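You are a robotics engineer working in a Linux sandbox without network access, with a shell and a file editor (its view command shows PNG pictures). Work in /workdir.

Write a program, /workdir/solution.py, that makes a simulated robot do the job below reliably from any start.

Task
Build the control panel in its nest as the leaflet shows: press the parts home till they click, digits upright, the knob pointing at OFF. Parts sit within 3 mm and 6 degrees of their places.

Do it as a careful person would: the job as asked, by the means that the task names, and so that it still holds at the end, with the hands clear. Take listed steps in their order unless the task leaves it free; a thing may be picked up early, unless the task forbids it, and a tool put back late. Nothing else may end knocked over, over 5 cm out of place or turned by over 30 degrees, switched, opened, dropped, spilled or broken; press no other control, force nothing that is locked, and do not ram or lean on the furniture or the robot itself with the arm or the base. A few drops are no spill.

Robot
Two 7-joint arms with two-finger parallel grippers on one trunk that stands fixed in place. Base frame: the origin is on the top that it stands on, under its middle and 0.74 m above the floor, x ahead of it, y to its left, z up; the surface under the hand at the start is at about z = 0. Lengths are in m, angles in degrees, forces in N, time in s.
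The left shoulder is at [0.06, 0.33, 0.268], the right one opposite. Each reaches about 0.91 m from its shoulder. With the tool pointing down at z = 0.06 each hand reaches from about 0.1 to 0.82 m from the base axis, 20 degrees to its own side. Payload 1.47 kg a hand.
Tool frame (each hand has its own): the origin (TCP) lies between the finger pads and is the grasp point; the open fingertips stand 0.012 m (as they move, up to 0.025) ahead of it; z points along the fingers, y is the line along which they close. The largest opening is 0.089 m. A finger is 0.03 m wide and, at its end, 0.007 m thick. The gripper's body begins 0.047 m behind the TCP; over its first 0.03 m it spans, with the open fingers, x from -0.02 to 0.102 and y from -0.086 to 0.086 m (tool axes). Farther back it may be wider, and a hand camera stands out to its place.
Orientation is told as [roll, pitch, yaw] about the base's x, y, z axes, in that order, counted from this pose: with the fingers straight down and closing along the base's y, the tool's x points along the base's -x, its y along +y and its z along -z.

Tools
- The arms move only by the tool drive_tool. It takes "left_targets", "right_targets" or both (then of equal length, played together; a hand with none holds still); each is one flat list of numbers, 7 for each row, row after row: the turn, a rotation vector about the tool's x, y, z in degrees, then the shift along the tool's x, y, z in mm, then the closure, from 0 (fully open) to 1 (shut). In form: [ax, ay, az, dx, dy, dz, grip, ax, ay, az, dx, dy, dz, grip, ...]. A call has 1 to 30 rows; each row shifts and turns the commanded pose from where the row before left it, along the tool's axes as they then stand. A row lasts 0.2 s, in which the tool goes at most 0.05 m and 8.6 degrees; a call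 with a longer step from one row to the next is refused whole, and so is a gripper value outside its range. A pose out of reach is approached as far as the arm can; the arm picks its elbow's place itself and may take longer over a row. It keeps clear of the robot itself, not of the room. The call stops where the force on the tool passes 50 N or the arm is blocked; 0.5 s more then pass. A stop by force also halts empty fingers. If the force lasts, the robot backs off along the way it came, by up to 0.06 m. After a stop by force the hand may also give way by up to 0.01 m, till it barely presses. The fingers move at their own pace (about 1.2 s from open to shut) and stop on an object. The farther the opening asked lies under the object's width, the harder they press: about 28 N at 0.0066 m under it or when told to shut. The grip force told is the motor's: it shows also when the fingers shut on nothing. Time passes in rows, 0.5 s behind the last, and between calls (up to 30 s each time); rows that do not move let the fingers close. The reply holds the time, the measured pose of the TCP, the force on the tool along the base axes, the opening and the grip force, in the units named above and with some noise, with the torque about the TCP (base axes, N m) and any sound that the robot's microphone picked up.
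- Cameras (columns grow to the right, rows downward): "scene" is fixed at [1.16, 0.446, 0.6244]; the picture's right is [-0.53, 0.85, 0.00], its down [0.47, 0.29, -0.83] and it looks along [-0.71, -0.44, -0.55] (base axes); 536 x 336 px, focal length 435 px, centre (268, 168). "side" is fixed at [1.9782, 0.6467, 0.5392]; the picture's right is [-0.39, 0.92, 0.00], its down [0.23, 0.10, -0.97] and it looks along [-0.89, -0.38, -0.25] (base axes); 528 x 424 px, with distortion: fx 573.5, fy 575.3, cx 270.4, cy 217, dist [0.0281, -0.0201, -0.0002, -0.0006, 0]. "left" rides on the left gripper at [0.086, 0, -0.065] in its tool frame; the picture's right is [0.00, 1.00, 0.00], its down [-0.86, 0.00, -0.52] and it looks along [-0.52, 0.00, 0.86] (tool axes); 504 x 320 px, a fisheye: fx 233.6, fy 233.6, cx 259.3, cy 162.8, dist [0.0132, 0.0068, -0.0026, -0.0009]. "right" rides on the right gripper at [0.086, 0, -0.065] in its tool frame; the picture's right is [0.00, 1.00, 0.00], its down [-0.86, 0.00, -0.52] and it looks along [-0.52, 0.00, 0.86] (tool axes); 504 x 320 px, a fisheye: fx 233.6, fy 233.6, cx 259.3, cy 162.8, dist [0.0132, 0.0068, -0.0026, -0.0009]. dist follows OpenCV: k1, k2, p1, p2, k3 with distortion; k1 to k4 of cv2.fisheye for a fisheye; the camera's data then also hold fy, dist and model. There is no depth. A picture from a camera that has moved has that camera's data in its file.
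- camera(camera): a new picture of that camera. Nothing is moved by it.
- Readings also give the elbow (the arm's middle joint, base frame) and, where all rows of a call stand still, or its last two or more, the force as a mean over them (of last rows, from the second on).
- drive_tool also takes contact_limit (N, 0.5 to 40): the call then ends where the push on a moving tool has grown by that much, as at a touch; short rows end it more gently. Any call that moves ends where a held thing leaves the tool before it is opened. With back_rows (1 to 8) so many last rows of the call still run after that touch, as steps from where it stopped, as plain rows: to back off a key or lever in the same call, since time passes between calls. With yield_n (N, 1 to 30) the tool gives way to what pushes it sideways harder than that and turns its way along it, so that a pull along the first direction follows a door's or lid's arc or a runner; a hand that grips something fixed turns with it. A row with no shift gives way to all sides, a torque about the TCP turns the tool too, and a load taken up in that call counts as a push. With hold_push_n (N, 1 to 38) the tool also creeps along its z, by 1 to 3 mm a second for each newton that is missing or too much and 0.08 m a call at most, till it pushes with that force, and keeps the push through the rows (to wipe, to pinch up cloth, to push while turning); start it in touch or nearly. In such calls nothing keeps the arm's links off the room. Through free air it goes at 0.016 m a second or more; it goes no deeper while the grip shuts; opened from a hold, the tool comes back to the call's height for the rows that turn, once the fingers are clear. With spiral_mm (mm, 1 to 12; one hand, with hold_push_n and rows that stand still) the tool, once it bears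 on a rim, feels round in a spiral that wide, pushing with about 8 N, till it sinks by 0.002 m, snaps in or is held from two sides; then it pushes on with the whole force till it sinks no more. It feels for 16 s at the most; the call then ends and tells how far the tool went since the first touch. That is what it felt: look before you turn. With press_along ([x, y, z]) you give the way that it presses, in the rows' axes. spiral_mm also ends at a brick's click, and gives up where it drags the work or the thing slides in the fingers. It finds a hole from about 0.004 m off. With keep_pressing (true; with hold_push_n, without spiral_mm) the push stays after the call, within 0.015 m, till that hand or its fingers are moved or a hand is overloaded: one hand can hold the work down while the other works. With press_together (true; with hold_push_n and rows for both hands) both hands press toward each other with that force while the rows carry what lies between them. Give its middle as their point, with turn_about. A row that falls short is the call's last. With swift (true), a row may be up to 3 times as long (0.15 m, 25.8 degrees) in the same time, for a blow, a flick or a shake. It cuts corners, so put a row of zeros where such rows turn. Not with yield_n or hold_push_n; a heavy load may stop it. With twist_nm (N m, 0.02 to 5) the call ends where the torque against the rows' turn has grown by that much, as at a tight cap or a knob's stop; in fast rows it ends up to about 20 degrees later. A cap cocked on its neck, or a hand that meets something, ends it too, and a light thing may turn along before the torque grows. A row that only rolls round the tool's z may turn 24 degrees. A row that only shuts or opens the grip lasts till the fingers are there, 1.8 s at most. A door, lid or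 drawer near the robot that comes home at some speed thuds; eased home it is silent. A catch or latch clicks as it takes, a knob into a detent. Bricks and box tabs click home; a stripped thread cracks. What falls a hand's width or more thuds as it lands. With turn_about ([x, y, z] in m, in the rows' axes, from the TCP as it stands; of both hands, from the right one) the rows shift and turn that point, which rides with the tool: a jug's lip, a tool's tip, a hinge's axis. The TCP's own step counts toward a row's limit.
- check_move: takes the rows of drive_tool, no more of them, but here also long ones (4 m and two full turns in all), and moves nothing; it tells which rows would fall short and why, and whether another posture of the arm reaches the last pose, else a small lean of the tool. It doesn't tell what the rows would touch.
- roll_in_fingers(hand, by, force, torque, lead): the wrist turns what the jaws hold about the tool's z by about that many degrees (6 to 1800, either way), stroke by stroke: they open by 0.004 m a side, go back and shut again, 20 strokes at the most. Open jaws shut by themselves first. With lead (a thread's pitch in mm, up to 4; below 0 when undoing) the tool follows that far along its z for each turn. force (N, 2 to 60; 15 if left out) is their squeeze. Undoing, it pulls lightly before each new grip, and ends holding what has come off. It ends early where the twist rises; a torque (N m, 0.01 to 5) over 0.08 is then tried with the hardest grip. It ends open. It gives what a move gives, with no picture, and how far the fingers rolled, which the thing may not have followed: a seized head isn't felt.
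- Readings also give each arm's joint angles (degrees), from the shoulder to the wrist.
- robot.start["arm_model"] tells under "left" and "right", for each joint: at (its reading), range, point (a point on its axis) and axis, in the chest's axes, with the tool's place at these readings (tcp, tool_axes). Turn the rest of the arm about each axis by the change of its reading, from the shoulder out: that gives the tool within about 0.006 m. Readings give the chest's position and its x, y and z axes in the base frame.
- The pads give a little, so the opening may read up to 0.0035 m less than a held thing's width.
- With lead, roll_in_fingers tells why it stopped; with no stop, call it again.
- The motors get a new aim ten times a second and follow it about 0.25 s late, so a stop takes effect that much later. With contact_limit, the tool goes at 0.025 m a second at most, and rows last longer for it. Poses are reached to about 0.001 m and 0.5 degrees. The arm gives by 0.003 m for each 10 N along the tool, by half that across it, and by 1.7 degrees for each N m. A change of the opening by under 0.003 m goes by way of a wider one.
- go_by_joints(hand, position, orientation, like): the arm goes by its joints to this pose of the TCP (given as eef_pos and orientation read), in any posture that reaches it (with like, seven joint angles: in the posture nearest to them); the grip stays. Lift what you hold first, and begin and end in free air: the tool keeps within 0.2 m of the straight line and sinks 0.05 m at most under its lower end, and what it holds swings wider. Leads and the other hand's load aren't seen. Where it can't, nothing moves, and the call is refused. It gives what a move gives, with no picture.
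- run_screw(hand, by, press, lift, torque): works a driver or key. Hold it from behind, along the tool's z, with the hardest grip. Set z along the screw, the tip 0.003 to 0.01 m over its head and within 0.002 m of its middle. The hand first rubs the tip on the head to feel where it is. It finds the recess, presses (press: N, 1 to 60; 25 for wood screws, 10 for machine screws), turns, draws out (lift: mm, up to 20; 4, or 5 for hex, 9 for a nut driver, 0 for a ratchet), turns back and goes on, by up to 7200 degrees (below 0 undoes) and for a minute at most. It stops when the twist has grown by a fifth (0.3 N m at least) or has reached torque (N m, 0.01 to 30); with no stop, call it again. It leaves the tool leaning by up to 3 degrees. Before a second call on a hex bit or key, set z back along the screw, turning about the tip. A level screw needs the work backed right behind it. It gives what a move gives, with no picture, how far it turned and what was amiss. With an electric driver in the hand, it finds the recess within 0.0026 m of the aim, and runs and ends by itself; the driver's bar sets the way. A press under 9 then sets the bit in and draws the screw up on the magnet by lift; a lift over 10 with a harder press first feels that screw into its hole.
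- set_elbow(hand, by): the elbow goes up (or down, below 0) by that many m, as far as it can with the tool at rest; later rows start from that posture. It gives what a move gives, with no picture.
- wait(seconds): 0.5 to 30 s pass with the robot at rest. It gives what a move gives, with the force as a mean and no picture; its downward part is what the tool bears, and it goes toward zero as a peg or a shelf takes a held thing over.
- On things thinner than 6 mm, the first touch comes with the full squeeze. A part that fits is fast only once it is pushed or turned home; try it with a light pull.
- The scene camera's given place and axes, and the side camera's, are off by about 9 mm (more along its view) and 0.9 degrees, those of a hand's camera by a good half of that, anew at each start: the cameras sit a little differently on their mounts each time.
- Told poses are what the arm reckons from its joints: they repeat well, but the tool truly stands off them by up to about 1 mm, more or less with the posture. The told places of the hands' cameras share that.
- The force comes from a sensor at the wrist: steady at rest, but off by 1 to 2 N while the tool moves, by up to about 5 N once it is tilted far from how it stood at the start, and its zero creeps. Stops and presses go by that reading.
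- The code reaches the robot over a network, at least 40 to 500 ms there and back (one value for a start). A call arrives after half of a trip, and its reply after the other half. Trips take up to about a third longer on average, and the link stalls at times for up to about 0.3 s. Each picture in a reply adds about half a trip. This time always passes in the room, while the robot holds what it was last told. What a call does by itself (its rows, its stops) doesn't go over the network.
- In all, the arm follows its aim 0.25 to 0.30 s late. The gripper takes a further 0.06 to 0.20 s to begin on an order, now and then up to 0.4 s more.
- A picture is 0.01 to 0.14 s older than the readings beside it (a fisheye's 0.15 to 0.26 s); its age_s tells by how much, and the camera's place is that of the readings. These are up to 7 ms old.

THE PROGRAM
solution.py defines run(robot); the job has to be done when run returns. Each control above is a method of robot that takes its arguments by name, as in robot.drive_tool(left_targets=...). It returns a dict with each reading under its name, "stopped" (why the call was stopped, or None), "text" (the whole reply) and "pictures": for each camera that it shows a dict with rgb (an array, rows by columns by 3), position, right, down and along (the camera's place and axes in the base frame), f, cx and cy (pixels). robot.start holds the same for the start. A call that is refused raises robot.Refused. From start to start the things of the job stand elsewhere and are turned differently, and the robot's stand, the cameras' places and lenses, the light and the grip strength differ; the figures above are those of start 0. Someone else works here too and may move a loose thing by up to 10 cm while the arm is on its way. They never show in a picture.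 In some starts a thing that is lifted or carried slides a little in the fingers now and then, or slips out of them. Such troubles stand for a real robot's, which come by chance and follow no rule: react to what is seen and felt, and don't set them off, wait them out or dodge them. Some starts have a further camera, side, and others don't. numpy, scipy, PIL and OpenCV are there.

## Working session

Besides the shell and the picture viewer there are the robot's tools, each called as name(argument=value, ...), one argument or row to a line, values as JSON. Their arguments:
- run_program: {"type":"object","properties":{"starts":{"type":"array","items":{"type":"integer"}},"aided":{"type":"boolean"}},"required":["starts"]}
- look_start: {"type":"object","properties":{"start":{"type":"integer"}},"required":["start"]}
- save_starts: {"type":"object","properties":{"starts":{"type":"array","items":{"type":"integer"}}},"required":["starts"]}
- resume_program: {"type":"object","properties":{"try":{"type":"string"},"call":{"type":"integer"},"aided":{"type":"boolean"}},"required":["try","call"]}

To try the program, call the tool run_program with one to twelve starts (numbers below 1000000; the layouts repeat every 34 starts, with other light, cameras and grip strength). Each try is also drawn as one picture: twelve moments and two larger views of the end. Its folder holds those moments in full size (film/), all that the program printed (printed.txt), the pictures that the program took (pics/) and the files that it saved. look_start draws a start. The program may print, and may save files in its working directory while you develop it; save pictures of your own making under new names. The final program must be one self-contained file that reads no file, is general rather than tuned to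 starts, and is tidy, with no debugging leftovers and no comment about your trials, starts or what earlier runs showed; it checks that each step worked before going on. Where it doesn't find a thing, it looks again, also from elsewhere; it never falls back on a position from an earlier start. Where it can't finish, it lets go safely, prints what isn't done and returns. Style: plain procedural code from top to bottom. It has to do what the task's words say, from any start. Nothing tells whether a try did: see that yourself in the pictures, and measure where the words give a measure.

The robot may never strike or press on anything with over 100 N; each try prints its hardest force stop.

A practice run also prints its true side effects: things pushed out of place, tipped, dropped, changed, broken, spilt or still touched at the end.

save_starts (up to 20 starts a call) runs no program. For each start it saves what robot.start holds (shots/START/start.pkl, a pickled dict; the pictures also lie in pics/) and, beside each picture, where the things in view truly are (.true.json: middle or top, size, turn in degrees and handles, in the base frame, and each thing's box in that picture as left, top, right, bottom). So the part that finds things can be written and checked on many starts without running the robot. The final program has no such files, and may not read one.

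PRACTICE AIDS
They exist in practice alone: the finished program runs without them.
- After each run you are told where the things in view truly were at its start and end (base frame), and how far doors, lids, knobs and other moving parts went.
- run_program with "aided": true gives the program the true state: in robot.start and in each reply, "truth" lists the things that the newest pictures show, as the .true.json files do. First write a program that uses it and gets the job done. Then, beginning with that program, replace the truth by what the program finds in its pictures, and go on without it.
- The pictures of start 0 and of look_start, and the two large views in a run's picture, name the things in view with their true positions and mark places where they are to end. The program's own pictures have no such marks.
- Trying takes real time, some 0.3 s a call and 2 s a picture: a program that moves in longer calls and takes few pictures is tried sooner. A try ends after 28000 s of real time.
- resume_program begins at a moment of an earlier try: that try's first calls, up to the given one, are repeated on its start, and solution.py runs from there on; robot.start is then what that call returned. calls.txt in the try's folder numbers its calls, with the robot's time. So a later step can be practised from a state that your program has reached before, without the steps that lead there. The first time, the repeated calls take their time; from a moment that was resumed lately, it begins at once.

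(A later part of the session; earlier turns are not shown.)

```bash
cd /workdir; cat src/30*.py src/35*.py src/37*.py src/40*.py
```

```text
# ------------------------------------------------------------------ the arms

SIDE = {"left": 1, "right": -1}
OTHER = {"left": "right", "right": "left"}
SHOULDER = {hand: np.array([60.0, 330.0 * side, 267.9]) for hand, side in SIDE.items()}
SIGNS = {hand: np.array([-side, 1] * 3 + [-side]) for hand, side in SIDE.items()}
LINKS = np.array([(0, 0, 0), (0, 0, 0), (0, 0, 293), (52.5, 0, 0), (-77.5, 0, 342.5), (0, 0, 0), (-76, 0, 97)])
FLANGE = shift(z=149.8) @ turn("z", 180)
JOINT_RANGE = np.array([(-175, -116, -175, -3, -175, -95, -175), (175, 118, 175, 181, 175, 178, 175)])
DOWN = turn("y", 180)
WIDEST = 88.8
CAMERA = shift(86.3, 0, -65) @ turn("zy", (90, -31.15))


def link_poses(hand, joints):
    """For each row of joint angles the poses of the seven links and, last, of the tool."""
    angles = np.radians(np.atleast_2d(joints) * SIGNS[hand])
    pose, poses = pose_of(SHOULDER[hand]), []
    for index, link in enumerate(LINKS):
        a, b = (2, 0) if index % 2 else (0, 1)
        step = np.tile(pose_of(link), (len(angles), 1, 1))
        step[:, a, a] = step[:, b, b] = np.cos(angles[:, index])
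        step[:, b, a] = np.sin(angles[:, index])
        step[:, a, b] = -step[:, b, a]
        pose = pose @ step
        poses.append(pose)
    return np.stack(poses + [pose @ FLANGE], 1)


def in_range(joints, margin):
    return np.all((joints > JOINT_RANGE[0] + margin) & (joints < JOINT_RANGE[1] - margin), -1)


def awkwardness(joints):
    """Least with the elbow straight above the line from shoulder to wrist and no joint near its end."""
    return ((joints[..., 2] / 60) ** 2 + (joints[..., 4] / 90) ** 2 + np.maximum(joints[..., 3] - 160, 0) / 8
            + np.maximum(np.abs(joints[..., 6]) - 150, 0) / 10 + np.maximum(45 - joints[..., 3], 0) / 15)


def postures(hand, tool):
    """Joint angles that put the tool at this pose, the easiest first. The wrist's place round the tool is free."""
    swing = np.radians([0] + [side * angle for angle in (5, 12, 20, 30, 45, 60, 80, 100) for side in (1, -1)])[:, None]
    z7 = tool[:3, 2]
    behind = tool[:3, 3] - (FLANGE[2, 3] + LINKS[6, 2]) * z7 - SHOULDER[hand]
    inward = unit(np.cross((-behind[1], behind[0], 0), z7))
    x6 = np.cos(swing) * inward + np.sin(swing) * np.cross(z7, inward)
    y6 = np.cross(z7, x6)
    wrist = behind - LINKS[6, 0] * x6
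    upper, fore = LINKS[2, 2] + 1j * LINKS[3, 0], LINKS[4, 2] + 1j * LINKS[4, 0]
    bend = ((wrist ** 2).sum(1) - abs(upper) ** 2 - abs(fore) ** 2) / (2 * abs(upper * fore))
    q4 = np.arccos(np.clip(bend, -1, 1)) + np.angle(upper / fore)
    lean = np.angle(fore + upper * np.exp(-1j * q4))[:, None]
    line = unit(wrist)
    along = (y6 * line).sum(1, keepdims=True)
    across = unit(y6 - along * line)
    share = -along / np.tan(lean) / np.sqrt(1 - along ** 2 + 1e-12)
    aside = share * across + np.sqrt(np.maximum(1 - share ** 2, 0)) * np.cross(line, across)
    z4, x4 = np.cos(lean) * line + np.sin(lean) * aside, np.sin(lean) * line - np.cos(lean) * aside
    y4 = np.cross(z4, x4)
    z3 = np.cos(q4)[:, None] * z4 - np.sin(q4)[:, None] * x4
    x3 = np.cross(y4, z3)
    q3 = np.arctan(-y4[:, 2] / (x3[:, 2] + 1e-9))
    y2 = np.sin(q3)[:, None] * x3 + np.cos(q3)[:, None] * y4
    q1 = np.arctan2(-y2[:, 0], y2[:, 1])
    q2 = np.arctan2(z3[:, 0] * np.cos(q1) + z3[:, 1] * np.sin(q1), z3[:, 2])
    q5 = np.arctan2(-(y6 * x4).sum(1), (y6 * y4).sum(1))
    q6 = np.arctan2(np.cross(y6, z4) @ z7, z4 @ z7)
    q7 = np.arctan2(-y6 @ tool[:3, 0], -x6 @ tool[:3, 0])
    joints = np.degrees(np.c_[q1, q2, q3, q4, q5, q6, q7]) * SIGNS[hand]
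    joints = joints[(np.abs(bend) < 0.998) & (np.abs(share[:, 0]) < 1) & in_range(joints, 4)]
    return joints[np.argsort(awkwardness(joints))]


def finger_tip(opening):
    """How far the fingertips stand ahead of the TCP."""
    return np.sqrt(55 ** 2 - (35.5 - (WIDEST - opening) / 2) ** 2) - 30


@lru_cache
def gripper_kind(opening):
    """Fingers, links, body and camera in the tool's frame."""
    tip = finger_tip(opening)
    finger = [(30, 0, 7, 43, 0), (16, 7, 12, 43, 7), (20, 0, 22, 55, 38), (24, 0, 36, 72, 52)]
    return kind_of(360, dark=[box(0, side * (opening + inner + outer) / 2, width, outer - inner, tip - back, tip - front)
                              for width, inner, outer, back, front in finger for side in (-1, 1)]
                   + [box(0, 0, 44, 104, -110, -46), box(-9, 0, 100, 108, -150, -69), box(72, 0, 82, 36, -104, -51)])


def gripper_at(tool, opening):
    return thing_at("gripper", tool, gripper_kind(round(opening)))


# ------------------------------------------------------------------ room to move

# Balls that wrap the right arm: link, centre in that link's frame, radius. The left arm is its mirror image.
BALLS = np.array([
    (1, 0, 75, 0, 54), (1, 0, 72, 60, 48), (1, 0, 45, 125, 50), (1, 0, 10, 180, 48), (1, 0, 0, 235, 46),
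    (2, 25, 0, -25, 48), (3, 0, 0, 0, 48), (3, 0, -65, 0, 52), (3, -35, -62, 45, 44), (3, -62, -40, 105, 44),
    (3, -77, -8, 165, 42), (4, 0, -5, -120, 42), (4, 0, -40, -65, 42), (4, 0, -48, 0, 44), (5, 0, 15, 0, 44),
    (5, -76, 0, 0, 48), (5, -76, 0, 55, 46), (6, 0, 0, 15, 50)])
KINDS["column"] = kind_of(360, other=[drum(0, 0, 128, 0, 12), drum(0, 0, 104, 12, 325), box(-70, 0, 64, 56, 0, 60)])
KINDS["pole foot"] = kind_of(360, other=[drum(0, 0, 102, 0, 42), drum(0, 0, 78, 42, 86), box(-16, 0, 192, 48, 86, 108)])
KINDS["pole"] = kind_of(0, other=[drum(0, 0, 40, 0, 700)])
STAND = [("column", shift(60, 330)), ("column", shift(60, -330)), ("pole foot", shift()),
         ("pole", shift(-5, 0, 108) @ turn("y", -13))]
KINDS["wall and meter"] = kind_of(360, other=[box(0, 580, 2400, 100, 0, 900), box(-440, 370, 220, 290, 0, 110)])
PARKED = {hand: postures(hand, shift(280, 330 * side, 430) @ turn("z", 180) @ DOWN)[0] for hand, side in SIDE.items()}
IDLE_ARM = {hand: thing_at("arm", np.eye(4), kind_of(360, other=[
    box(-50, -290 * side, 350, 200, 200, 560), box(90, -350 * side, 620, 220, 400, 740)])) for hand, side in SIDE.items()}
AMPLE = 20.0


def gap_between(a, b, gap=AMPLE):
    """The gap between two things, as far as it is less than the given one."""
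    into = inv(b.pose) @ a.pose
    pairs = (a.kind, b.kind, into), (b.kind, a.kind, inv(into))
    if all((np.abs(carry(pose, one.middle) - other.middle) < (np.abs(pose[:3, :3]) @ one.size + other.size) / 2 + gap).all()
           for one, other, pose in pairs):
        for one, other, pose in pairs:
            points = carry(pose, np.vstack([one.edges[0], one.solids[0][1]]))
            points = points[(np.abs(points - other.middle) < other.size / 2 + gap).all(1)]
            gap = gap_to(other.solids, points).min(initial=gap)
    return gap


def lowest_of(thing):
    return carry(thing.pose, thing.kind.edges[0])[:, 2].min()


def room_round(thing, others, gap=AMPLE):
    for other in others:
        gap = gap_between(thing, other, gap)
    return gap


def all_but(*things):
    return [other for other in job.things if not any(other is thing for thing in things)]


def balls_of(hand, joints):
    links = link_poses(hand, joints)[:, BALLS[:, 0]]
    return np.einsum("kbij,bj->kbi", links[..., :3, :3], BALLS[:, 1:4] * (1, -SIDE[hand], 1)) + links[..., :3, 3]


def arm_room(hand, joints):
    """For each row of joint angles the least gap between the arm and the table, the things and its own upper part."""
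    balls, radii = balls_of(hand, joints), BALLS[:, 4]
    gaps = balls[..., 2].copy()
    for thing in job.things + [IDLE_ARM[hand]]:
        first = 4 if thing.name == "column" else 0
        if thing is not job.held[hand]:
            gaps[:, first:] = np.minimum(gaps[:, first:], gap_to(thing.kind.solids, local(thing.pose, balls[:, first:])))
    tools = inv(link_poses(hand, joints)[:, -1])
    own = gap_to(gripper_kind(88).solids[6:], np.einsum("kij,kbj->kbi", tools[:, :3, :3], balls) + tools[:, None, :3, 3])
    gaps[:, :13] = np.minimum(gaps[:, :13], own[:, :13])
    folded = norm(balls[:, :4, None] - balls[:, None, 12:], axis=-1) - radii[:4, None] - radii[12:]
    return np.minimum((gaps - radii).min(1), folded.min((1, 2)))


# ------------------------------------------------------------------ seeing with the hand cameras

def told_pose(picture):
    axes = np.array([picture["right"], picture["down"], picture["along"]]).T
    return pose_of(1000 * np.array(picture["position"]), Rotation.from_matrix(axes).as_matrix())


def tones_of(rgb):
    red, green, blue = np.log(cv2.GaussianBlur(np.float32(rgb), None, 0.7) + 12).transpose(2, 0, 1)
    return np.dstack([green, red - green, blue - green])


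def likeness(tones, mean, spread):
    return np.exp(-0.5 * (((tones - np.float32(mean)) / np.float32(spread)) ** 2).sum(-1, keepdims=True))


def table_tone(picture):
    """The commonest tone near beige."""
    tones, table = tones_of(picture["rgb"]), (5.1, 0.08, -0.2)
    for spread in (0.06, 0.04, 0.03, 0.02, 0.02, 0.02):
        weight = likeness(tones, table, (0.3, spread, spread))
        table = (weight * tones).sum((0, 1)) / weight.sum()
    return table


def colours_of(rgb, table):
    """For each pixel the chances of the colours, judged against the table round about."""
    tones = tones_of(rgb)
    small = tones[2::4, 2::4]
    weight = likeness(small, table, (0.3, 0.025, 0.025))
    near = (cv2.GaussianBlur(weight * small, None, 5) + 0.02 * table) / (cv2.GaussianBlur(weight, None, 5) + 0.02)[..., None]
    tones -= cv2.resize(near, tones.shape[1::-1])
    tones[..., 0] = np.clip(tones[..., 0], -1.2, 0.4)
    odds = np.dstack([likeness(tones, mean, spread) for mean, spread in COLOURS.values()])
    return odds / (odds.sum(-1, keepdims=True) + np.float32(1e-4))


def view_of(hand, picture, tool, opening):
    """A picture with its colours and its field of edge directions (doubled angles, as complex numbers)."""
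    rgb = np.float32(picture["rgb"])
    soft = cv2.GaussianBlur(np.sqrt(rgb + 10), None, 0.8)
    slope = cv2.Sobel(soft, -1, 1, 0) + 1j * cv2.Sobel(soft, -1, 0, 1)
    power = (np.abs(slope) ** 2).sum(-1)
    return SimpleNamespace(hand=hand, lens=picture, tool=tool, opening=opening, rgb=rgb,
                           field=(slope ** 2).sum(-1) / (power + 3 + 4 * np.median(power)),
                           colours=colours_of(rgb, job.table[hand]))


def eye_of(view):
    return pose_of(job.offset[view.hand]) @ view.tool @ job.mount[view.hand]


def fisheye(view, angle):
    return np.polyval([*view.lens["dist"][::-1], 1], angle ** 2)


def project(view, points):
    seen = local(eye_of(view), points)
    aside = np.hypot(seen[..., :1], seen[..., 1:2]) + 1e-9
    angle = np.minimum(np.arctan2(aside, seen[..., 2:]), 1.4)
    return seen[..., :2] * (view.lens["f"] * angle * fisheye(view, angle) / aside) + (view.lens["cx"], view.lens["cy"])


def sample(image, pixels):
    values = cv2.remap(image, pixels.reshape(len(pixels), -1, 2).astype(np.float32), None, cv2.INTER_CUBIC)
    return values.reshape(pixels.shape[:-1] + image.shape[2:])


def in_sight(view, points, others=()):
    """Which points the view shows, hidden neither by the fingers nor by the other things."""
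    x, y = np.moveaxis(project(view, points), -1, 0)
    seen = ((x > 5) & (y > 5) & (x < view.rgb.shape[1] - 6) & (y < view.rgb.shape[0] - 6)
            & (np.hypot(x - view.lens["cx"], y - view.lens["cy"]) < view.lens["f"]))
    eye, tool, low = eye_of(view)[:3, 3], pose_of(job.offset[view.hand]) @ view.tool, seen & (y > view.lens["cy"] - 15)
    seen[low] = ~hidden_by(gripper_at(tool, view.opening).kind.solids[:9], local(tool, eye), local(tool, points[low]), 1)
    centre = points.reshape(-1, 3).mean(0, keepdims=True)
    reach = np.abs(points - centre).max() * 1.5
    for other in others:
        hull, start = [(False, other.kind.middle, other.kind.size / 2)], local(other.pose, eye)
        if hidden_by(hull, start, local(other.pose, centre), reach)[0]:
            near = seen.copy()
            near[seen] = hidden_by(hull, start, local(other.pose, points[seen]), 0)
            seen[near] = ~hidden_by(other.kind.solids * bool(near.any()), start, local(other.pose, points[near]), -0.1)
    return seen


def agreement(kind, poses, views, others):
    """For each of these poses of a thing, how well the views show its colours and its edges (0 to 1)."""
    edges, directions = (values[::1 + len(values) // 250] for values in kind.edges)
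    probes, count = np.vstack([kind.skin, edges]), len(kind.skin)
    points = probes @ poses[:, :3, :3].transpose(0, 2, 1) + poses[:, None, :3, 3]
    ahead = points[:, count:] + 0.1 * directions @ poses[:, :3, :3].transpose(0, 2, 1)
    hits, tries = np.zeros((2, len(poses), len(probes)))
    for view in views:
        seen = in_sight(view, points, others)
        seen &= ~hidden_by(kind.solids, (inv(poses) @ eye_of(view))[:, None, :3, 3], probes, -0.15)
        pixels = project(view, points)
        along = (project(view, ahead) - pixels[:, count:]) @ (1, 1j) + 1e-9
        x, y = np.moveaxis(np.rint(pixels * seen[..., None]).astype(int), -1, 0)
        hits += seen * np.c_[view.colours[y[:, :count], x[:, :count], kind.colours],
                             -(view.field[y[:, count:], x[:, count:]] * along.conj() / along).real]
        tries += seen
    upward = np.c_[np.maximum(poses[:, 2, :3] @ kind.outward.T, 0.2), np.ones((len(poses), len(edges)))]
    return np.mean([hit.mean(1) / (tried.mean(1) + 0.03)
                    for hit, tried in zip(np.hsplit(upward * hits, [count]), np.hsplit(upward * tries, [count]))], 0)


def edge_errors(view, kind, pose, others, reach):
    """Edge points in sight, their pixels per mm across the edge, how far off the picture's edge is, and a weight."""
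    eye = local(pose, eye_of(view)[:3, 3])
    flanks = flanks_of(kind.solids, eye)
    points = np.vstack([kind.edges[0], flanks])
    directions = np.vstack([kind.edges[1], np.tile((0, 0, 1), (len(flanks), 1))])
    seen = in_sight(view, carry(pose, points), others) & ~hidden_by(kind.solids, eye, points, -0.15)
    points, directions = carry(pose, points[seen]), directions[seen] @ pose[:3, :3].T
    if not len(points):
        return points, points, np.zeros(0), np.zeros(0)
    pixels = project(view, points)
    rates = 10 * (project(view, points[:, None] + 0.1 * np.eye(3)) - pixels[:, None])
    along = unit(np.einsum("ni,nij->nj", directions, rates))
    normals, steps = along[:, ::-1] * (1, -1), np.arange(-reach - 1, reach + 1.1, 0.5)
    across = pixels[:, None] + normals[:, None] * steps[:, None]
    profile = sum(sample(view.rgb, across + k * along[:, None]) for k in (-1, 0, 1)) / 3
    slope = norm(profile[:, 2:] - profile[:, :-2], axis=-1)
    before, here, after = slope[:, :-2], slope[:, 1:-1], slope[:, 2:]
    merit = ((here >= after) & (here > before) & (here > 4)) * np.sqrt(here) * np.exp(-1.4 * (steps[2:-2] / reach) ** 2)
    best = np.arange(len(points)), merit.argmax(1)
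    error = steps[2:-2][best[1]] + np.clip(
        0.25 * (before - after)[best] / np.minimum((before + after - 2 * here)[best], -1e-6), -0.5, 0.5)
    weight = (merit[best] > 0) * np.minimum(here[best] / 25, 1) / (1 + (error / (0.3 * reach)) ** 2)
    return points, np.einsum("nij,nj->ni", rates, normals), error, weight


FLAT = (20, 20, 0.001, 0.001, 0.001, 30)
FREE = (20, 20, 20, 30, 30, 30)


def fitted(kind, pose, views, others=(), slack=FLAT, axes=np.eye(4), reaches=(3, 2, 1.5, 1.5)):
    """The pose that lays a thing's edges on those of the pictures.

    Slack tells how far the given pose may be off, along and round the given axes.
    """
    both = np.kron(np.eye(2), axes[:3, :3])
    stiffness = both @ np.diag(1 / np.r_[slack[:3], np.radians(slack[3:])] ** 2) @ both.T
    if not kind.period:
        stiffness[3:, 3:] += 1e6 * np.outer(pose[:3, 2], pose[:3, 2])
    given = pose
    for reach in reaches:
        matrix, pull = stiffness.copy(), stiffness @ difference(pose, given)
        for view in views:
            points, rates, error, weight = edge_errors(view, kind, pose, others, reach)
            rows = np.c_[rates, np.cross(points - pose[:3, 3], rates)]
            matrix += rows.T @ (rows * weight[:, None])
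            pull += rows.T @ (weight * error)
        pose = nudged(pose, np.linalg.solve(matrix, pull))
    return pose


def calibrate(views, things, reaches):
    """Fits the cameras' mounts, the arms' small offsets and the given things to all views at once."""
    first = {"left": 0, "right": 9}
    stiffness = np.r_[np.tile([1.0] * 6 + [100] * 3, 2),
                      np.ravel([[1, 1, 1e9, 1e12, 1e12, 1] if thing.name == "nest" else [1] * 6 for thing in things])]
    for reach in reaches:
        matrix, pull = np.diag(stiffness), np.zeros(len(stiffness))
        for hand, at in first.items():
            pull[at + 6:at + 9] = -100 * job.offset[hand]
        for (index, thing), view in product(enumerate(things), views):
            others = [other for other in things if other is not thing]
            points, rates, error, weight = edge_errors(view, thing.kind, thing.pose, others, reach)
            eye, rows, at = eye_of(view), np.zeros((len(points), len(pull))), first[view.hand]
            rows[:, at:at + 9] = -np.c_[rates @ eye[:3, :3], np.cross(points - eye[:3, 3], rates) @ eye[:3, :3], rates]
            rows[:, 18 + 6 * index:24 + 6 * index] = np.c_[rates, np.cross(points - thing.pose[:3, 3], rates)]
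            matrix += rows.T @ (rows * weight[:, None])
            pull += rows.T @ (weight * error)
        step = np.linalg.solve(matrix, pull)
        for hand, at in first.items():
            job.mount[hand] = job.mount[hand] @ nudged(np.eye(4), step[at:at + 6])
            job.offset[hand] = job.offset[hand] + step[at + 6:at + 9]
        for thing, change in zip(things, step[18:].reshape(-1, 6)):
            thing.pose = nudged(thing.pose, change)
```

```bash
cd /workdir; cat src/50*.py src/60*.py src/70*.py
```

```text
# ------------------------------------------------------------------ finding things

CELL = 3.0
FLOORS = (0, 12, 22, 48)
BENCH = np.moveaxis(np.mgrid[-120:1050:CELL, -720:720:CELL], 0, -1)


def near_nest(length, width):
    """The cells that are no farther than this from the nest's middle, along and across it."""
    return np.all(np.abs(local(known("nest").pose, np.dstack([BENCH, 0 * BENCH[..., 0]]))) < (length, width, 99), -1)


def map_of(views, floor):
    """The colours that the views show just above a level round the nest, the steep and near views counting most."""
    points = np.dstack([BENCH, np.full(BENCH.shape[:2], floor + 14)])
    near = near_nest(560, 400) if known("nest") else np.s_[:]
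    points, colours, total, weights = points[near], np.zeros(BENCH.shape[:2] + (len(COLOURS),), np.float32), 0, 1e-3
    for view in views:
        away = eye_of(view)[:3, 3] - points
        clear = in_sight(view, points - 12 * away / away[..., 2:], job.things)
        weight = (clear * (300 * away[..., 2] / (away ** 2).sum(-1)) ** 2)[..., None]
        x, y = np.moveaxis(np.rint(project(view, points) * (weight > 0)).astype(int), -1, 0)
        total, weights = total + weight * view.colours[y, x], weights + weight
    colours[near] = total / weights
    return colours


def cells_under(thing):
    under = np.zeros(BENCH.shape[:2], np.uint8)
    for solid in thing.kind.solids:
        rim = carry(thing.pose, edges_of([solid], max(solid[2].max() / 30, 2))[0])
        if rim[:, 2].min() < 45:
            cv2.fillConvexPoly(under, cv2.convexHull(np.int32(np.rint((rim[:, 1::-1] - BENCH[0, 0, ::-1]) / CELL))), 1)
    return under > 0


def spots_of(kind, colours, count):
    """Merits and rough poses of the patches on a map that have a kind's colours and size, the best first."""
    shade = colours[..., [np.bincount(kind.colours).argmax()] if kind.large else np.unique(kind.colours)].sum(-1)
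    span = np.arange(-(kind.size[0] // (2 * CELL)) - 8, kind.size[0] // (2 * CELL) + 9) * CELL
    points = np.dstack(np.meshgrid(span, span, [0], indexing="ij"))
    prisms = [(is_round, centre * (1, 1, 0), half + (0, 0, 99)) for is_round, centre, half in kind.solids]
    yaws, merits = range(0, 180, 4 if kind.large else 30), []
    for yaw in yaws:
        gap = gap_to(prisms, local(turn("z", yaw), points) + kind.middle)
        inside, rim = gap < 0, (gap > 4) & (gap < 14)
        merits.append(cv2.filter2D(shade, -1, inside / inside.sum() - (0.6 if kind.large else 1.5) * rim / rim.sum()))
    merit, spots = np.max(merits, 0), []
    while len(spots) < count and merit.max() > 0.2:
        cell = np.unravel_index(merit.argmax(), merit.shape)
        spots.append((merit[cell], shift(*BENCH[cell]) @ turn("z", yaws[np.argmax([each[cell] for each in merits])])))
        merit[norm(BENCH - BENCH[cell], axis=-1) < max(kind.size[0] / 3, 14)] = 0
    return spots


def best_views(thing, views):
    """The views that show the most of a thing from the nearest."""
    skin = carry(thing.pose, thing.kind.skin)
    merits = np.array([in_sight(view, skin, all_but(thing)) @ norm(skin - eye_of(view)[:3, 3], axis=1) ** -2.0
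                       for view in views])
    return [views[index] for index in np.argsort(-merits)[:6 if thing.kind.large else 4] if merits[index]]


def overlap(thing):
    """How well a small thing's outline and the patch of its colours cover each other in its views (0 to 1)."""
    span = np.arange(-thing.kind.size[0] / 2 - 8, thing.kind.size[0] / 2 + 8, 0.7)
    across, common, either = np.dstack(np.meshgrid(span, span, [0])).reshape(-1, 3), 0, 1
    for view in thing.views:
        eye = eye_of(view)
        points = middle_of(thing) + across @ eye[:3, :3].T
        points = points[in_sight(view, points, job.things)]
        x, y = np.rint(project(view, points)).astype(int).T
        own = view.colours[y, x][:, np.unique(thing.kind.colours)].sum(1)
        beyond = points + (points - eye[:3, 3]) / 4
        inside = hidden_by(thing.kind.solids, local(thing.pose, eye[:3, 3]), local(thing.pose, beyond), 0)
        for other in job.things:
            if gap_between(thing, other) < AMPLE:
                own[~inside & hidden_by(other.kind.solids, local(other.pose, eye[:3, 3]), local(other.pose, beyond), 1)] = 0
        common, either = common + own @ inside, either + np.maximum(own, inside).sum()
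    return common / either


def annealed(kind, poses, spread, rounds, views, others):
    """Looks round the given poses, in ever smaller random steps, for the one that agrees best."""
    best, spread = np.array(poses), np.r_[spread[:3], np.radians(spread[3:])]
    for scale in np.geomspace(1, 0.15, rounds):
        tried = np.vstack([best, nudged(np.resize(best, (90, 4, 4)), dice.normal(size=(90, 6)) * spread * scale)])
        best = tried[np.argsort(-agreement(kind, tried, views, others))[:6]]
    return best[0]


def made_out(name, poses, spread, views):
    """The thing that fits the views best near the given poses, with its agreement as its score."""
    kind, slack = KINDS[name], FREE if spread[2] else FLAT
    thing = thing_at(name, poses[len(poses) // 2])
    thing.views = best_views(thing, views)
    rough = annealed(kind, poses, spread, 7 if spread[2] else 3, thing.views, job.things)
    thing.pose = fitted(kind, rough, thing.views, job.things, slack)
    thing.score = agreement(kind, thing.pose[None], thing.views, job.things)[0]
    thing.iou = 0 if kind.large else overlap(thing)
    return thing


def guesses_at(name, spot, views):
    """What a part would be if it lay at a spot, in each way that it can lie."""
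    kind = KINDS[name]
    if kind.large:
        spread = (4, 4, 4, 5, 5, 1.5) if name in PERCHED else (3, 3, 0, 0, 0, 1.5)
        return [made_out(name, [spot @ turn("z", yaw) @ shift(x) @ rests_of(kind)[0] for x in range(-30, 31, 3)], spread, views)
                for yaw in range(0, kind.period, 180)]
    return [made_out(name, [spot @ turn("z", yaw) @ rest for yaw in range(0, 360, 15)], (2.5, 2.5, 0, 0, 0, 8), views)
            for rest in rests_of(kind)]


def missing(name):
    return (PARTS + ["nest", "tray", "rack", "rack"]).count(name) - sum(thing.name == name for thing in job.things)


def known(name):
    return next((thing for thing in job.things if thing.name == name), None)


def detect(names, floor=0):
    """Adds those of the named things that are missing and that the views show lying on this level."""
    names = [name for name in names if missing(name)]
    if not names:
        return
    large, colours = KINDS[names[0]].large, map_of(job.views, floor)
    for thing in job.things:
        if large and thing.name in PERCHED:
            colours[cells_under(thing)] = 0.5
        elif carry(thing.pose, thing.kind.solids[0][1])[2] > floor:
            colours[cells_under(thing)] = 0.5 * (names[0] in PERCHED)
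    guesses = [(guess.score + (0.4 if large else merit), guess) for name in names
               for merit, spot in spots_of(KINDS[name], colours, missing(name) + 3)
               for guess in guesses_at(name, shift(z=floor + 10 * (name in PERCHED)) @ spot, job.views)]
    for merit, guess in sorted(guesses, key=lambda pair: -pair[0] - (pair[1].name in GAUDY)):
        others = [thing for thing in job.things if not large or guess.name == "rack" and thing.name not in PERCHED]
        if merit > 0.85 and missing(guess.name) and room_round(guess, others) > -2.5:
            guess.rank = merit
            job.things.append(guess)


# ------------------------------------------------------------------ moving

JOINT_STEP = np.array([2.5, 2.5, 3, 3, 5, 5, 9])
VIEW_LEANS = [(0, 0)] + list(product((25, 50), range(0, 360, 45)))


class Hitch(Exception):
    """A step did not work."""


def note(reply):
    job.read.update(reply)
    job.heard += " ".join(line for line in reply["text"].splitlines() if line.startswith("heard"))
    return reply


def told_tool(hand):
    return pose_of(1000 * np.array(job.read[hand + "_eef_pos"]), turn("xyz", job.read[hand + "_orientation"]) @ DOWN)


def tool_pose(hand):
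    return pose_of(job.offset[hand]) @ told_tool(hand)


def joints_of(hand):
    return np.array(job.read[hand + "_joint angles"])


def opening_of(hand):
    return 1000 * job.read[hand + "_width"]


def drive(hand, goal, opening=None, pace=25.0, rest=0, **options):
    """Moves the tool in a straight line, about pace mm a row, and then rests for so many rows."""
    if opening is not None:
        job.closure[hand] = float(np.clip(1 - opening / WIDEST, 0, 1))
    start = tool_pose(hand)
    way = difference(start, goal)
    count = min(int(max(norm(way[:3]) / pace, np.degrees(norm(way[3:])) / 8)) + 1, 30 - rest)
    poses = [nudged(start, way * min(index / count, 1)) for index in range(count + rest + 1)]
    rows = []
    for here, there in zip(poses, poses[1:]):
        step = difference(np.eye(4), inv(here) @ there)
        rows += np.r_[np.degrees(step[3:]), step[:3], job.closure[hand]].round(4).tolist()
    return note(job.robot.drive_tool(**{hand + "_targets": rows}, **options))


def aim(hand, goal):
    """Moves the tool to a pose in free air and corrects what its joints leave over."""
    for _ in range(3):
        if drive(hand, goal, rest=2)["stopped"]:
            raise Hitch(f"the {hand} hand was stopped")
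        if norm(difference(tool_pose(hand), goal)[:2]) < 0.3:
            return


def swing(hand, joints):
    """Goes to a posture by the joints, in several goes where the shoulder turns far."""
    start = joints_of(hand)
    for stage in np.linspace(start, joints, int(abs(joints[0] - start[0]) / 50) + 2)[1:]:
        goal = link_poses(hand, stage)[0, -1]
        angles = Rotation.from_matrix((goal @ DOWN)[:3, :3]).as_euler("xyz", degrees=True)
        note(job.robot.go_by_joints(hand=hand, position=((goal[:3, 3] - job.offset[hand]) / 1000).tolist(),
                                    orientation=angles.tolist(), like=stage.tolist()))
        if job.read["stopped"]:
            raise Hitch(f"the {hand} arm was stopped on its way")


def hand_room(hand, tool):
    """The least gap round a hand and its load, which also keep above the height of the loose parts."""
    bodies, load = [gripper_at(tool, opening_of(hand))], job.held[hand]
    if load:
        bodies.append(thing_at(load.name, tool @ load.in_hand))
    return min(min(room_round(body, all_but(load) + [IDLE_ARM[hand]]), lowest_of(body) - 40) for body in bodies)


def is_free(hand, a, b, ends):
    """Whether the way between two postures has ample room. Near the ends (posture, room) of a route less will do."""
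    joints = np.linspace(a, b, int((np.abs(b - a) / JOINT_STEP).max()) + 2)
    needed = np.min([np.minimum(room - 2 + (np.abs(joints - end) / JOINT_STEP).max(1), AMPLE - 4) for end, room in ends], 0)
    return (np.all(arm_room(hand, joints) > needed)
            and all(hand_room(hand, tool) > need for tool, need in zip(link_poses(hand, joints)[:, -1], needed)))


def route_between(hand, start, goal):
    """Postures that lead freely from start to goal. Where need be, random branches grow from both till they meet."""
    ends = [(end, min(arm_room(hand, end)[0], hand_room(hand, link_poses(hand, end)[0, -1]))) for end in (start, goal)]
    trees, route = ([[start]], [[goal]]), [start, goal] * int(is_free(hand, start, goal, ends))
    for attempt in range(1500):
        if route:
            break
        own, other = trees[attempt % 2], trees[1 - attempt % 2]
        branch = own[dice.integers(len(own))]
        twig = (branch[-1] + (other[0][0] - branch[-1]) * dice.uniform(0, 0.7, 7) * (1, 0.3, 1, 1, 1, 1, 1)
                + dice.normal((0, -2, 0, 0, 0, 0, 0), 3) * JOINT_STEP)
        if in_range(twig, 5) and is_free(hand, twig, branch[-1], ends):
            own.append(branch + [twig])
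            nearest = min(other, key=lambda branch: norm((branch[-1] - twig) / JOINT_STEP))
            if is_free(hand, nearest[-1], twig, ends):
                route = (own[-1] + nearest[::-1])[::-1 if attempt % 2 else 1]
    for index in range(len(route) - 2, 0, -1):
        if is_free(hand, route[index - 1], route[index + 1], ends):
            del route[index]
    return route[1:]


def travel(hand, goal):
    """Takes the arm to a posture, with the other arm parked."""
    if np.any(goal != PARKED[hand]):
        park(OTHER[hand])
    if not (route := route_between(hand, joints_of(hand), goal)):
        raise Hitch(f"the {hand} arm finds no free way")
    for joints in route:
        swing(hand, joints)


def park(hand):
    if np.abs(joints_of(hand) - PARKED[hand]).max() > 15:
        travel(hand, PARKED[hand])


def look(hand):
    note(job.robot.wait(seconds=0.5))
    job.views.append(view_of(hand, job.robot.camera(camera=hand)["pictures"][hand], told_tool(hand), opening_of(hand)))
    return job.views[-1]


def look_at(point, distance, across=(0, 0, 0)):
    """Takes a view of a point from about above, from a place that is easy to reach and new.

    The picture's width is turned toward the direction across.
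    """
    options, earlier = [], np.reshape([eye_of(view)[:3, 3] for view in job.views], (-1, 3))
    for hand, yaw, (lean, bearing), farther in product(SIDE, range(0, 360, 45), VIEW_LEANS, (0, 70)):
        bearing += np.degrees(np.arctan2(*(point - SHOULDER[hand])[1::-1]))
        eye = shift(*point) @ turn("yz", (lean, bearing)) @ shift(z=distance + farther) @ turn("z", yaw) @ DOWN
        tool = eye @ turn("x", -8) @ inv(CAMERA)
        cost = (4 * np.sum(unit(point - earlier) @ eye[:3, 2] > 0.92) + lean / 15 + farther / 25
                + 6 * abs(eye[:3, 1] @ across) - SIDE[hand] * point[1] / 300)
        options += [(cost + awkwardness(joints) + np.abs(joints - joints_of(hand)).max() / 100, hand, joints, eye)
                    for joints in postures(hand, tool)[:2]]
    for _, hand, joints, eye in sorted(options, key=lambda option: option[0]):
        blocked = any(hidden_by(KINDS[name].solids, local(pose, eye[:3, 3]), local(pose, [point]), 0) for name, pose in STAND)
        if not blocked and arm_room(hand, joints)[0] > AMPLE and hand_room(hand, link_poses(hand, joints)[0, -1]) >= AMPLE:
            travel(hand, joints)
            return look(hand)


# ------------------------------------------------------------------ taking stock

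def look_round():
    """Views the bench from high up between the arms. The elbows are drawn in first, away from the wall."""
    for hand in sorted(SIDE, key=lambda hand: abs(told_tool(hand)[1, 3])):
        swing(hand, np.array([15, -10, 0, 100, 0, 90, joints_of(hand)[6]]))
    for hand, side in SIDE.items():
        for x, y, z, yaw, pitch in ((480, 120, 240, 20, 0), (440, 160, 210, 105, 25), (370, 80, 200, 180, 20),
                                    (360, 80, 200, 270, 0), (460, 60, 210, 280, 25), (460, 60, 230, 200, 0)):
            travel(hand, postures(hand, shift(x, side * y, z) @ turn("yz", (pitch, side * yaw)) @ DOWN)[0])
            look(hand)


def find_nest():
    """Finds the nest and the other large things, and learns from their edges how the cameras are mounted."""
    for reaches in (np.geomspace(10, 3, 10), np.geomspace(4, 1.5, 5)):
        del job.things[len(STAND):]
        for name in ("board", "nest", "fascia", "housing", "tray"):
            detect([name])
        calibrate(job.views, job.things[len(STAND):], reaches)


def find_leaflet(nest):
    """The leaflet stands behind the nest and leans back. Its foot is the front of a wide pale patch."""
    pale = map_of(job.views, -14)[..., list(COLOURS).index("pale")]
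    strip = np.array(list(product(range(-255, 256, 10), range(-15, 16, 6), [0])))
    signs = np.where((np.abs(strip[:, 0]) < 210) & (strip[:, 1] > 0), 1, -1)
    feet = [nest @ shift(x, y) @ turn("z", yaw)
            for x, y, yaw in product(range(-150, 151, 10), range(250, 410, 4), np.arange(-9, 9.1, 1.5))]
    merits = [signs @ pale[tuple(np.int32((carry(foot, strip)[:, :2] - BENCH[0, 0]) / CELL + 0.5).T)] for foot in feet]
    return thing_at("leaflet", feet[np.argmax(merits)] @ turn("x", 60))


def take_stock():
    look_round()
    find_nest()
    if not known("nest"):
        raise Hitch("the nest is not to be seen")
    nest, large = known("nest").pose, job.things[len(STAND):]
    stand_ins = [thing_at("leaflet", nest @ shift(x, 280) @ turn("x", 60)) for x in (-70, 70)]
    job.things += [thing_at("wall and meter", nest)] + stand_ins
    for x, y in ((0, 230), (340, 150), (-340, 150), (340, -190), (-340, -190)):
        look_at(carry(nest, (x, y, 0)), 300)
    job.things = all_but(*stand_ins)
    for thing in loose(["housing", "board", "fascia"]):
        job.things = all_but(thing)
        job.things.append(max(guesses_at(thing.name, thing.pose, job.views), key=lambda guess: guess.score))
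    calibrate(job.views, loose([thing.name for thing in large]), (3, 2, 2, 1.5, 1.5, 1.5))
    job.things.append(find_leaflet(nest))
    detect(["rack"])
    detect(SMALL_PARTS)


def loose(names):
    return [thing for thing in job.things if thing.name in names and not thing.seated]


def forget(part):
    job.things = all_but(part)
    job.last_seen[part.name] = middle_of(part)


def search(name):
    """Looks over the bench, beginning where the part was seen last, till it shows."""
    nest = known("nest").pose
    first = job.last_seen.get(name, nest[:3, 3])
    places = [first, first] + list(carry(nest, list(product(range(-400, 401, 200), (-200, 0, 200), [0]))))
    for place in sorted(places, key=lambda place: norm(place - first)):
        look_at(place, 240)
        for floor in FLOORS[:1 if KINDS[name].large else None]:
            detect([name], floor)
            if loose([name]):
                return
    raise Hitch(f"no {name} is to be seen")


def mark_on(part, tint):
    """Where the mark of this tint lies on a part's top, in the part's frame."""
    points = part.kind.size * dice.uniform((-0.5, -0.5, 1), (0.5, 0.5, 1), (3000, 3))
    points = points[gap_to(part.kind.solids, points - (0, 0, 5)) < -2.5]
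    weights = 1e-9
    for view in part.views:
        strength = sample(view.rgb, project(view, carry(part.pose, points))) @ tint
        weights += in_sight(view, carry(part.pose, points)) * np.maximum(strength - np.median(strength), 0) ** 2
    return weights @ points / weights.sum()


def examine(part):
    """Takes a close look at a part. Returns the part as it is now seen, or None."""
    name, place, large = part.name, middle_of(part), part.kind.large
    job.views = []
    for _ in range(2):
        look_at(place, 210 if large else 170, part.pose[:3, 0] * large)
    forget(part)
    if large:
        part = max(guesses_at(name, part.pose, job.views), key=lambda guess: guess.score)
        job.things += [part] * int(part.score > 0.55)
        part.rank = 0
    detect([name], 0 if large else min(FLOORS, key=lambda z: abs(z - lowest_of(part))))
    part = next((thing for thing in loose([name]) if norm((middle_of(thing) - place)[:2]) < 14), None)
    if part and name == "knob":
        x, y, _ = mark_on(part, (1, -0.5, -0.5))
        part.pose = part.pose @ turn("z", np.degrees(np.arctan2(-x, y)))
    if part and name == "display" and mark_on(part, (0, 1, 0))[0] > 0:
        part.pose = part.pose @ turn("z", 180)
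    return part
```

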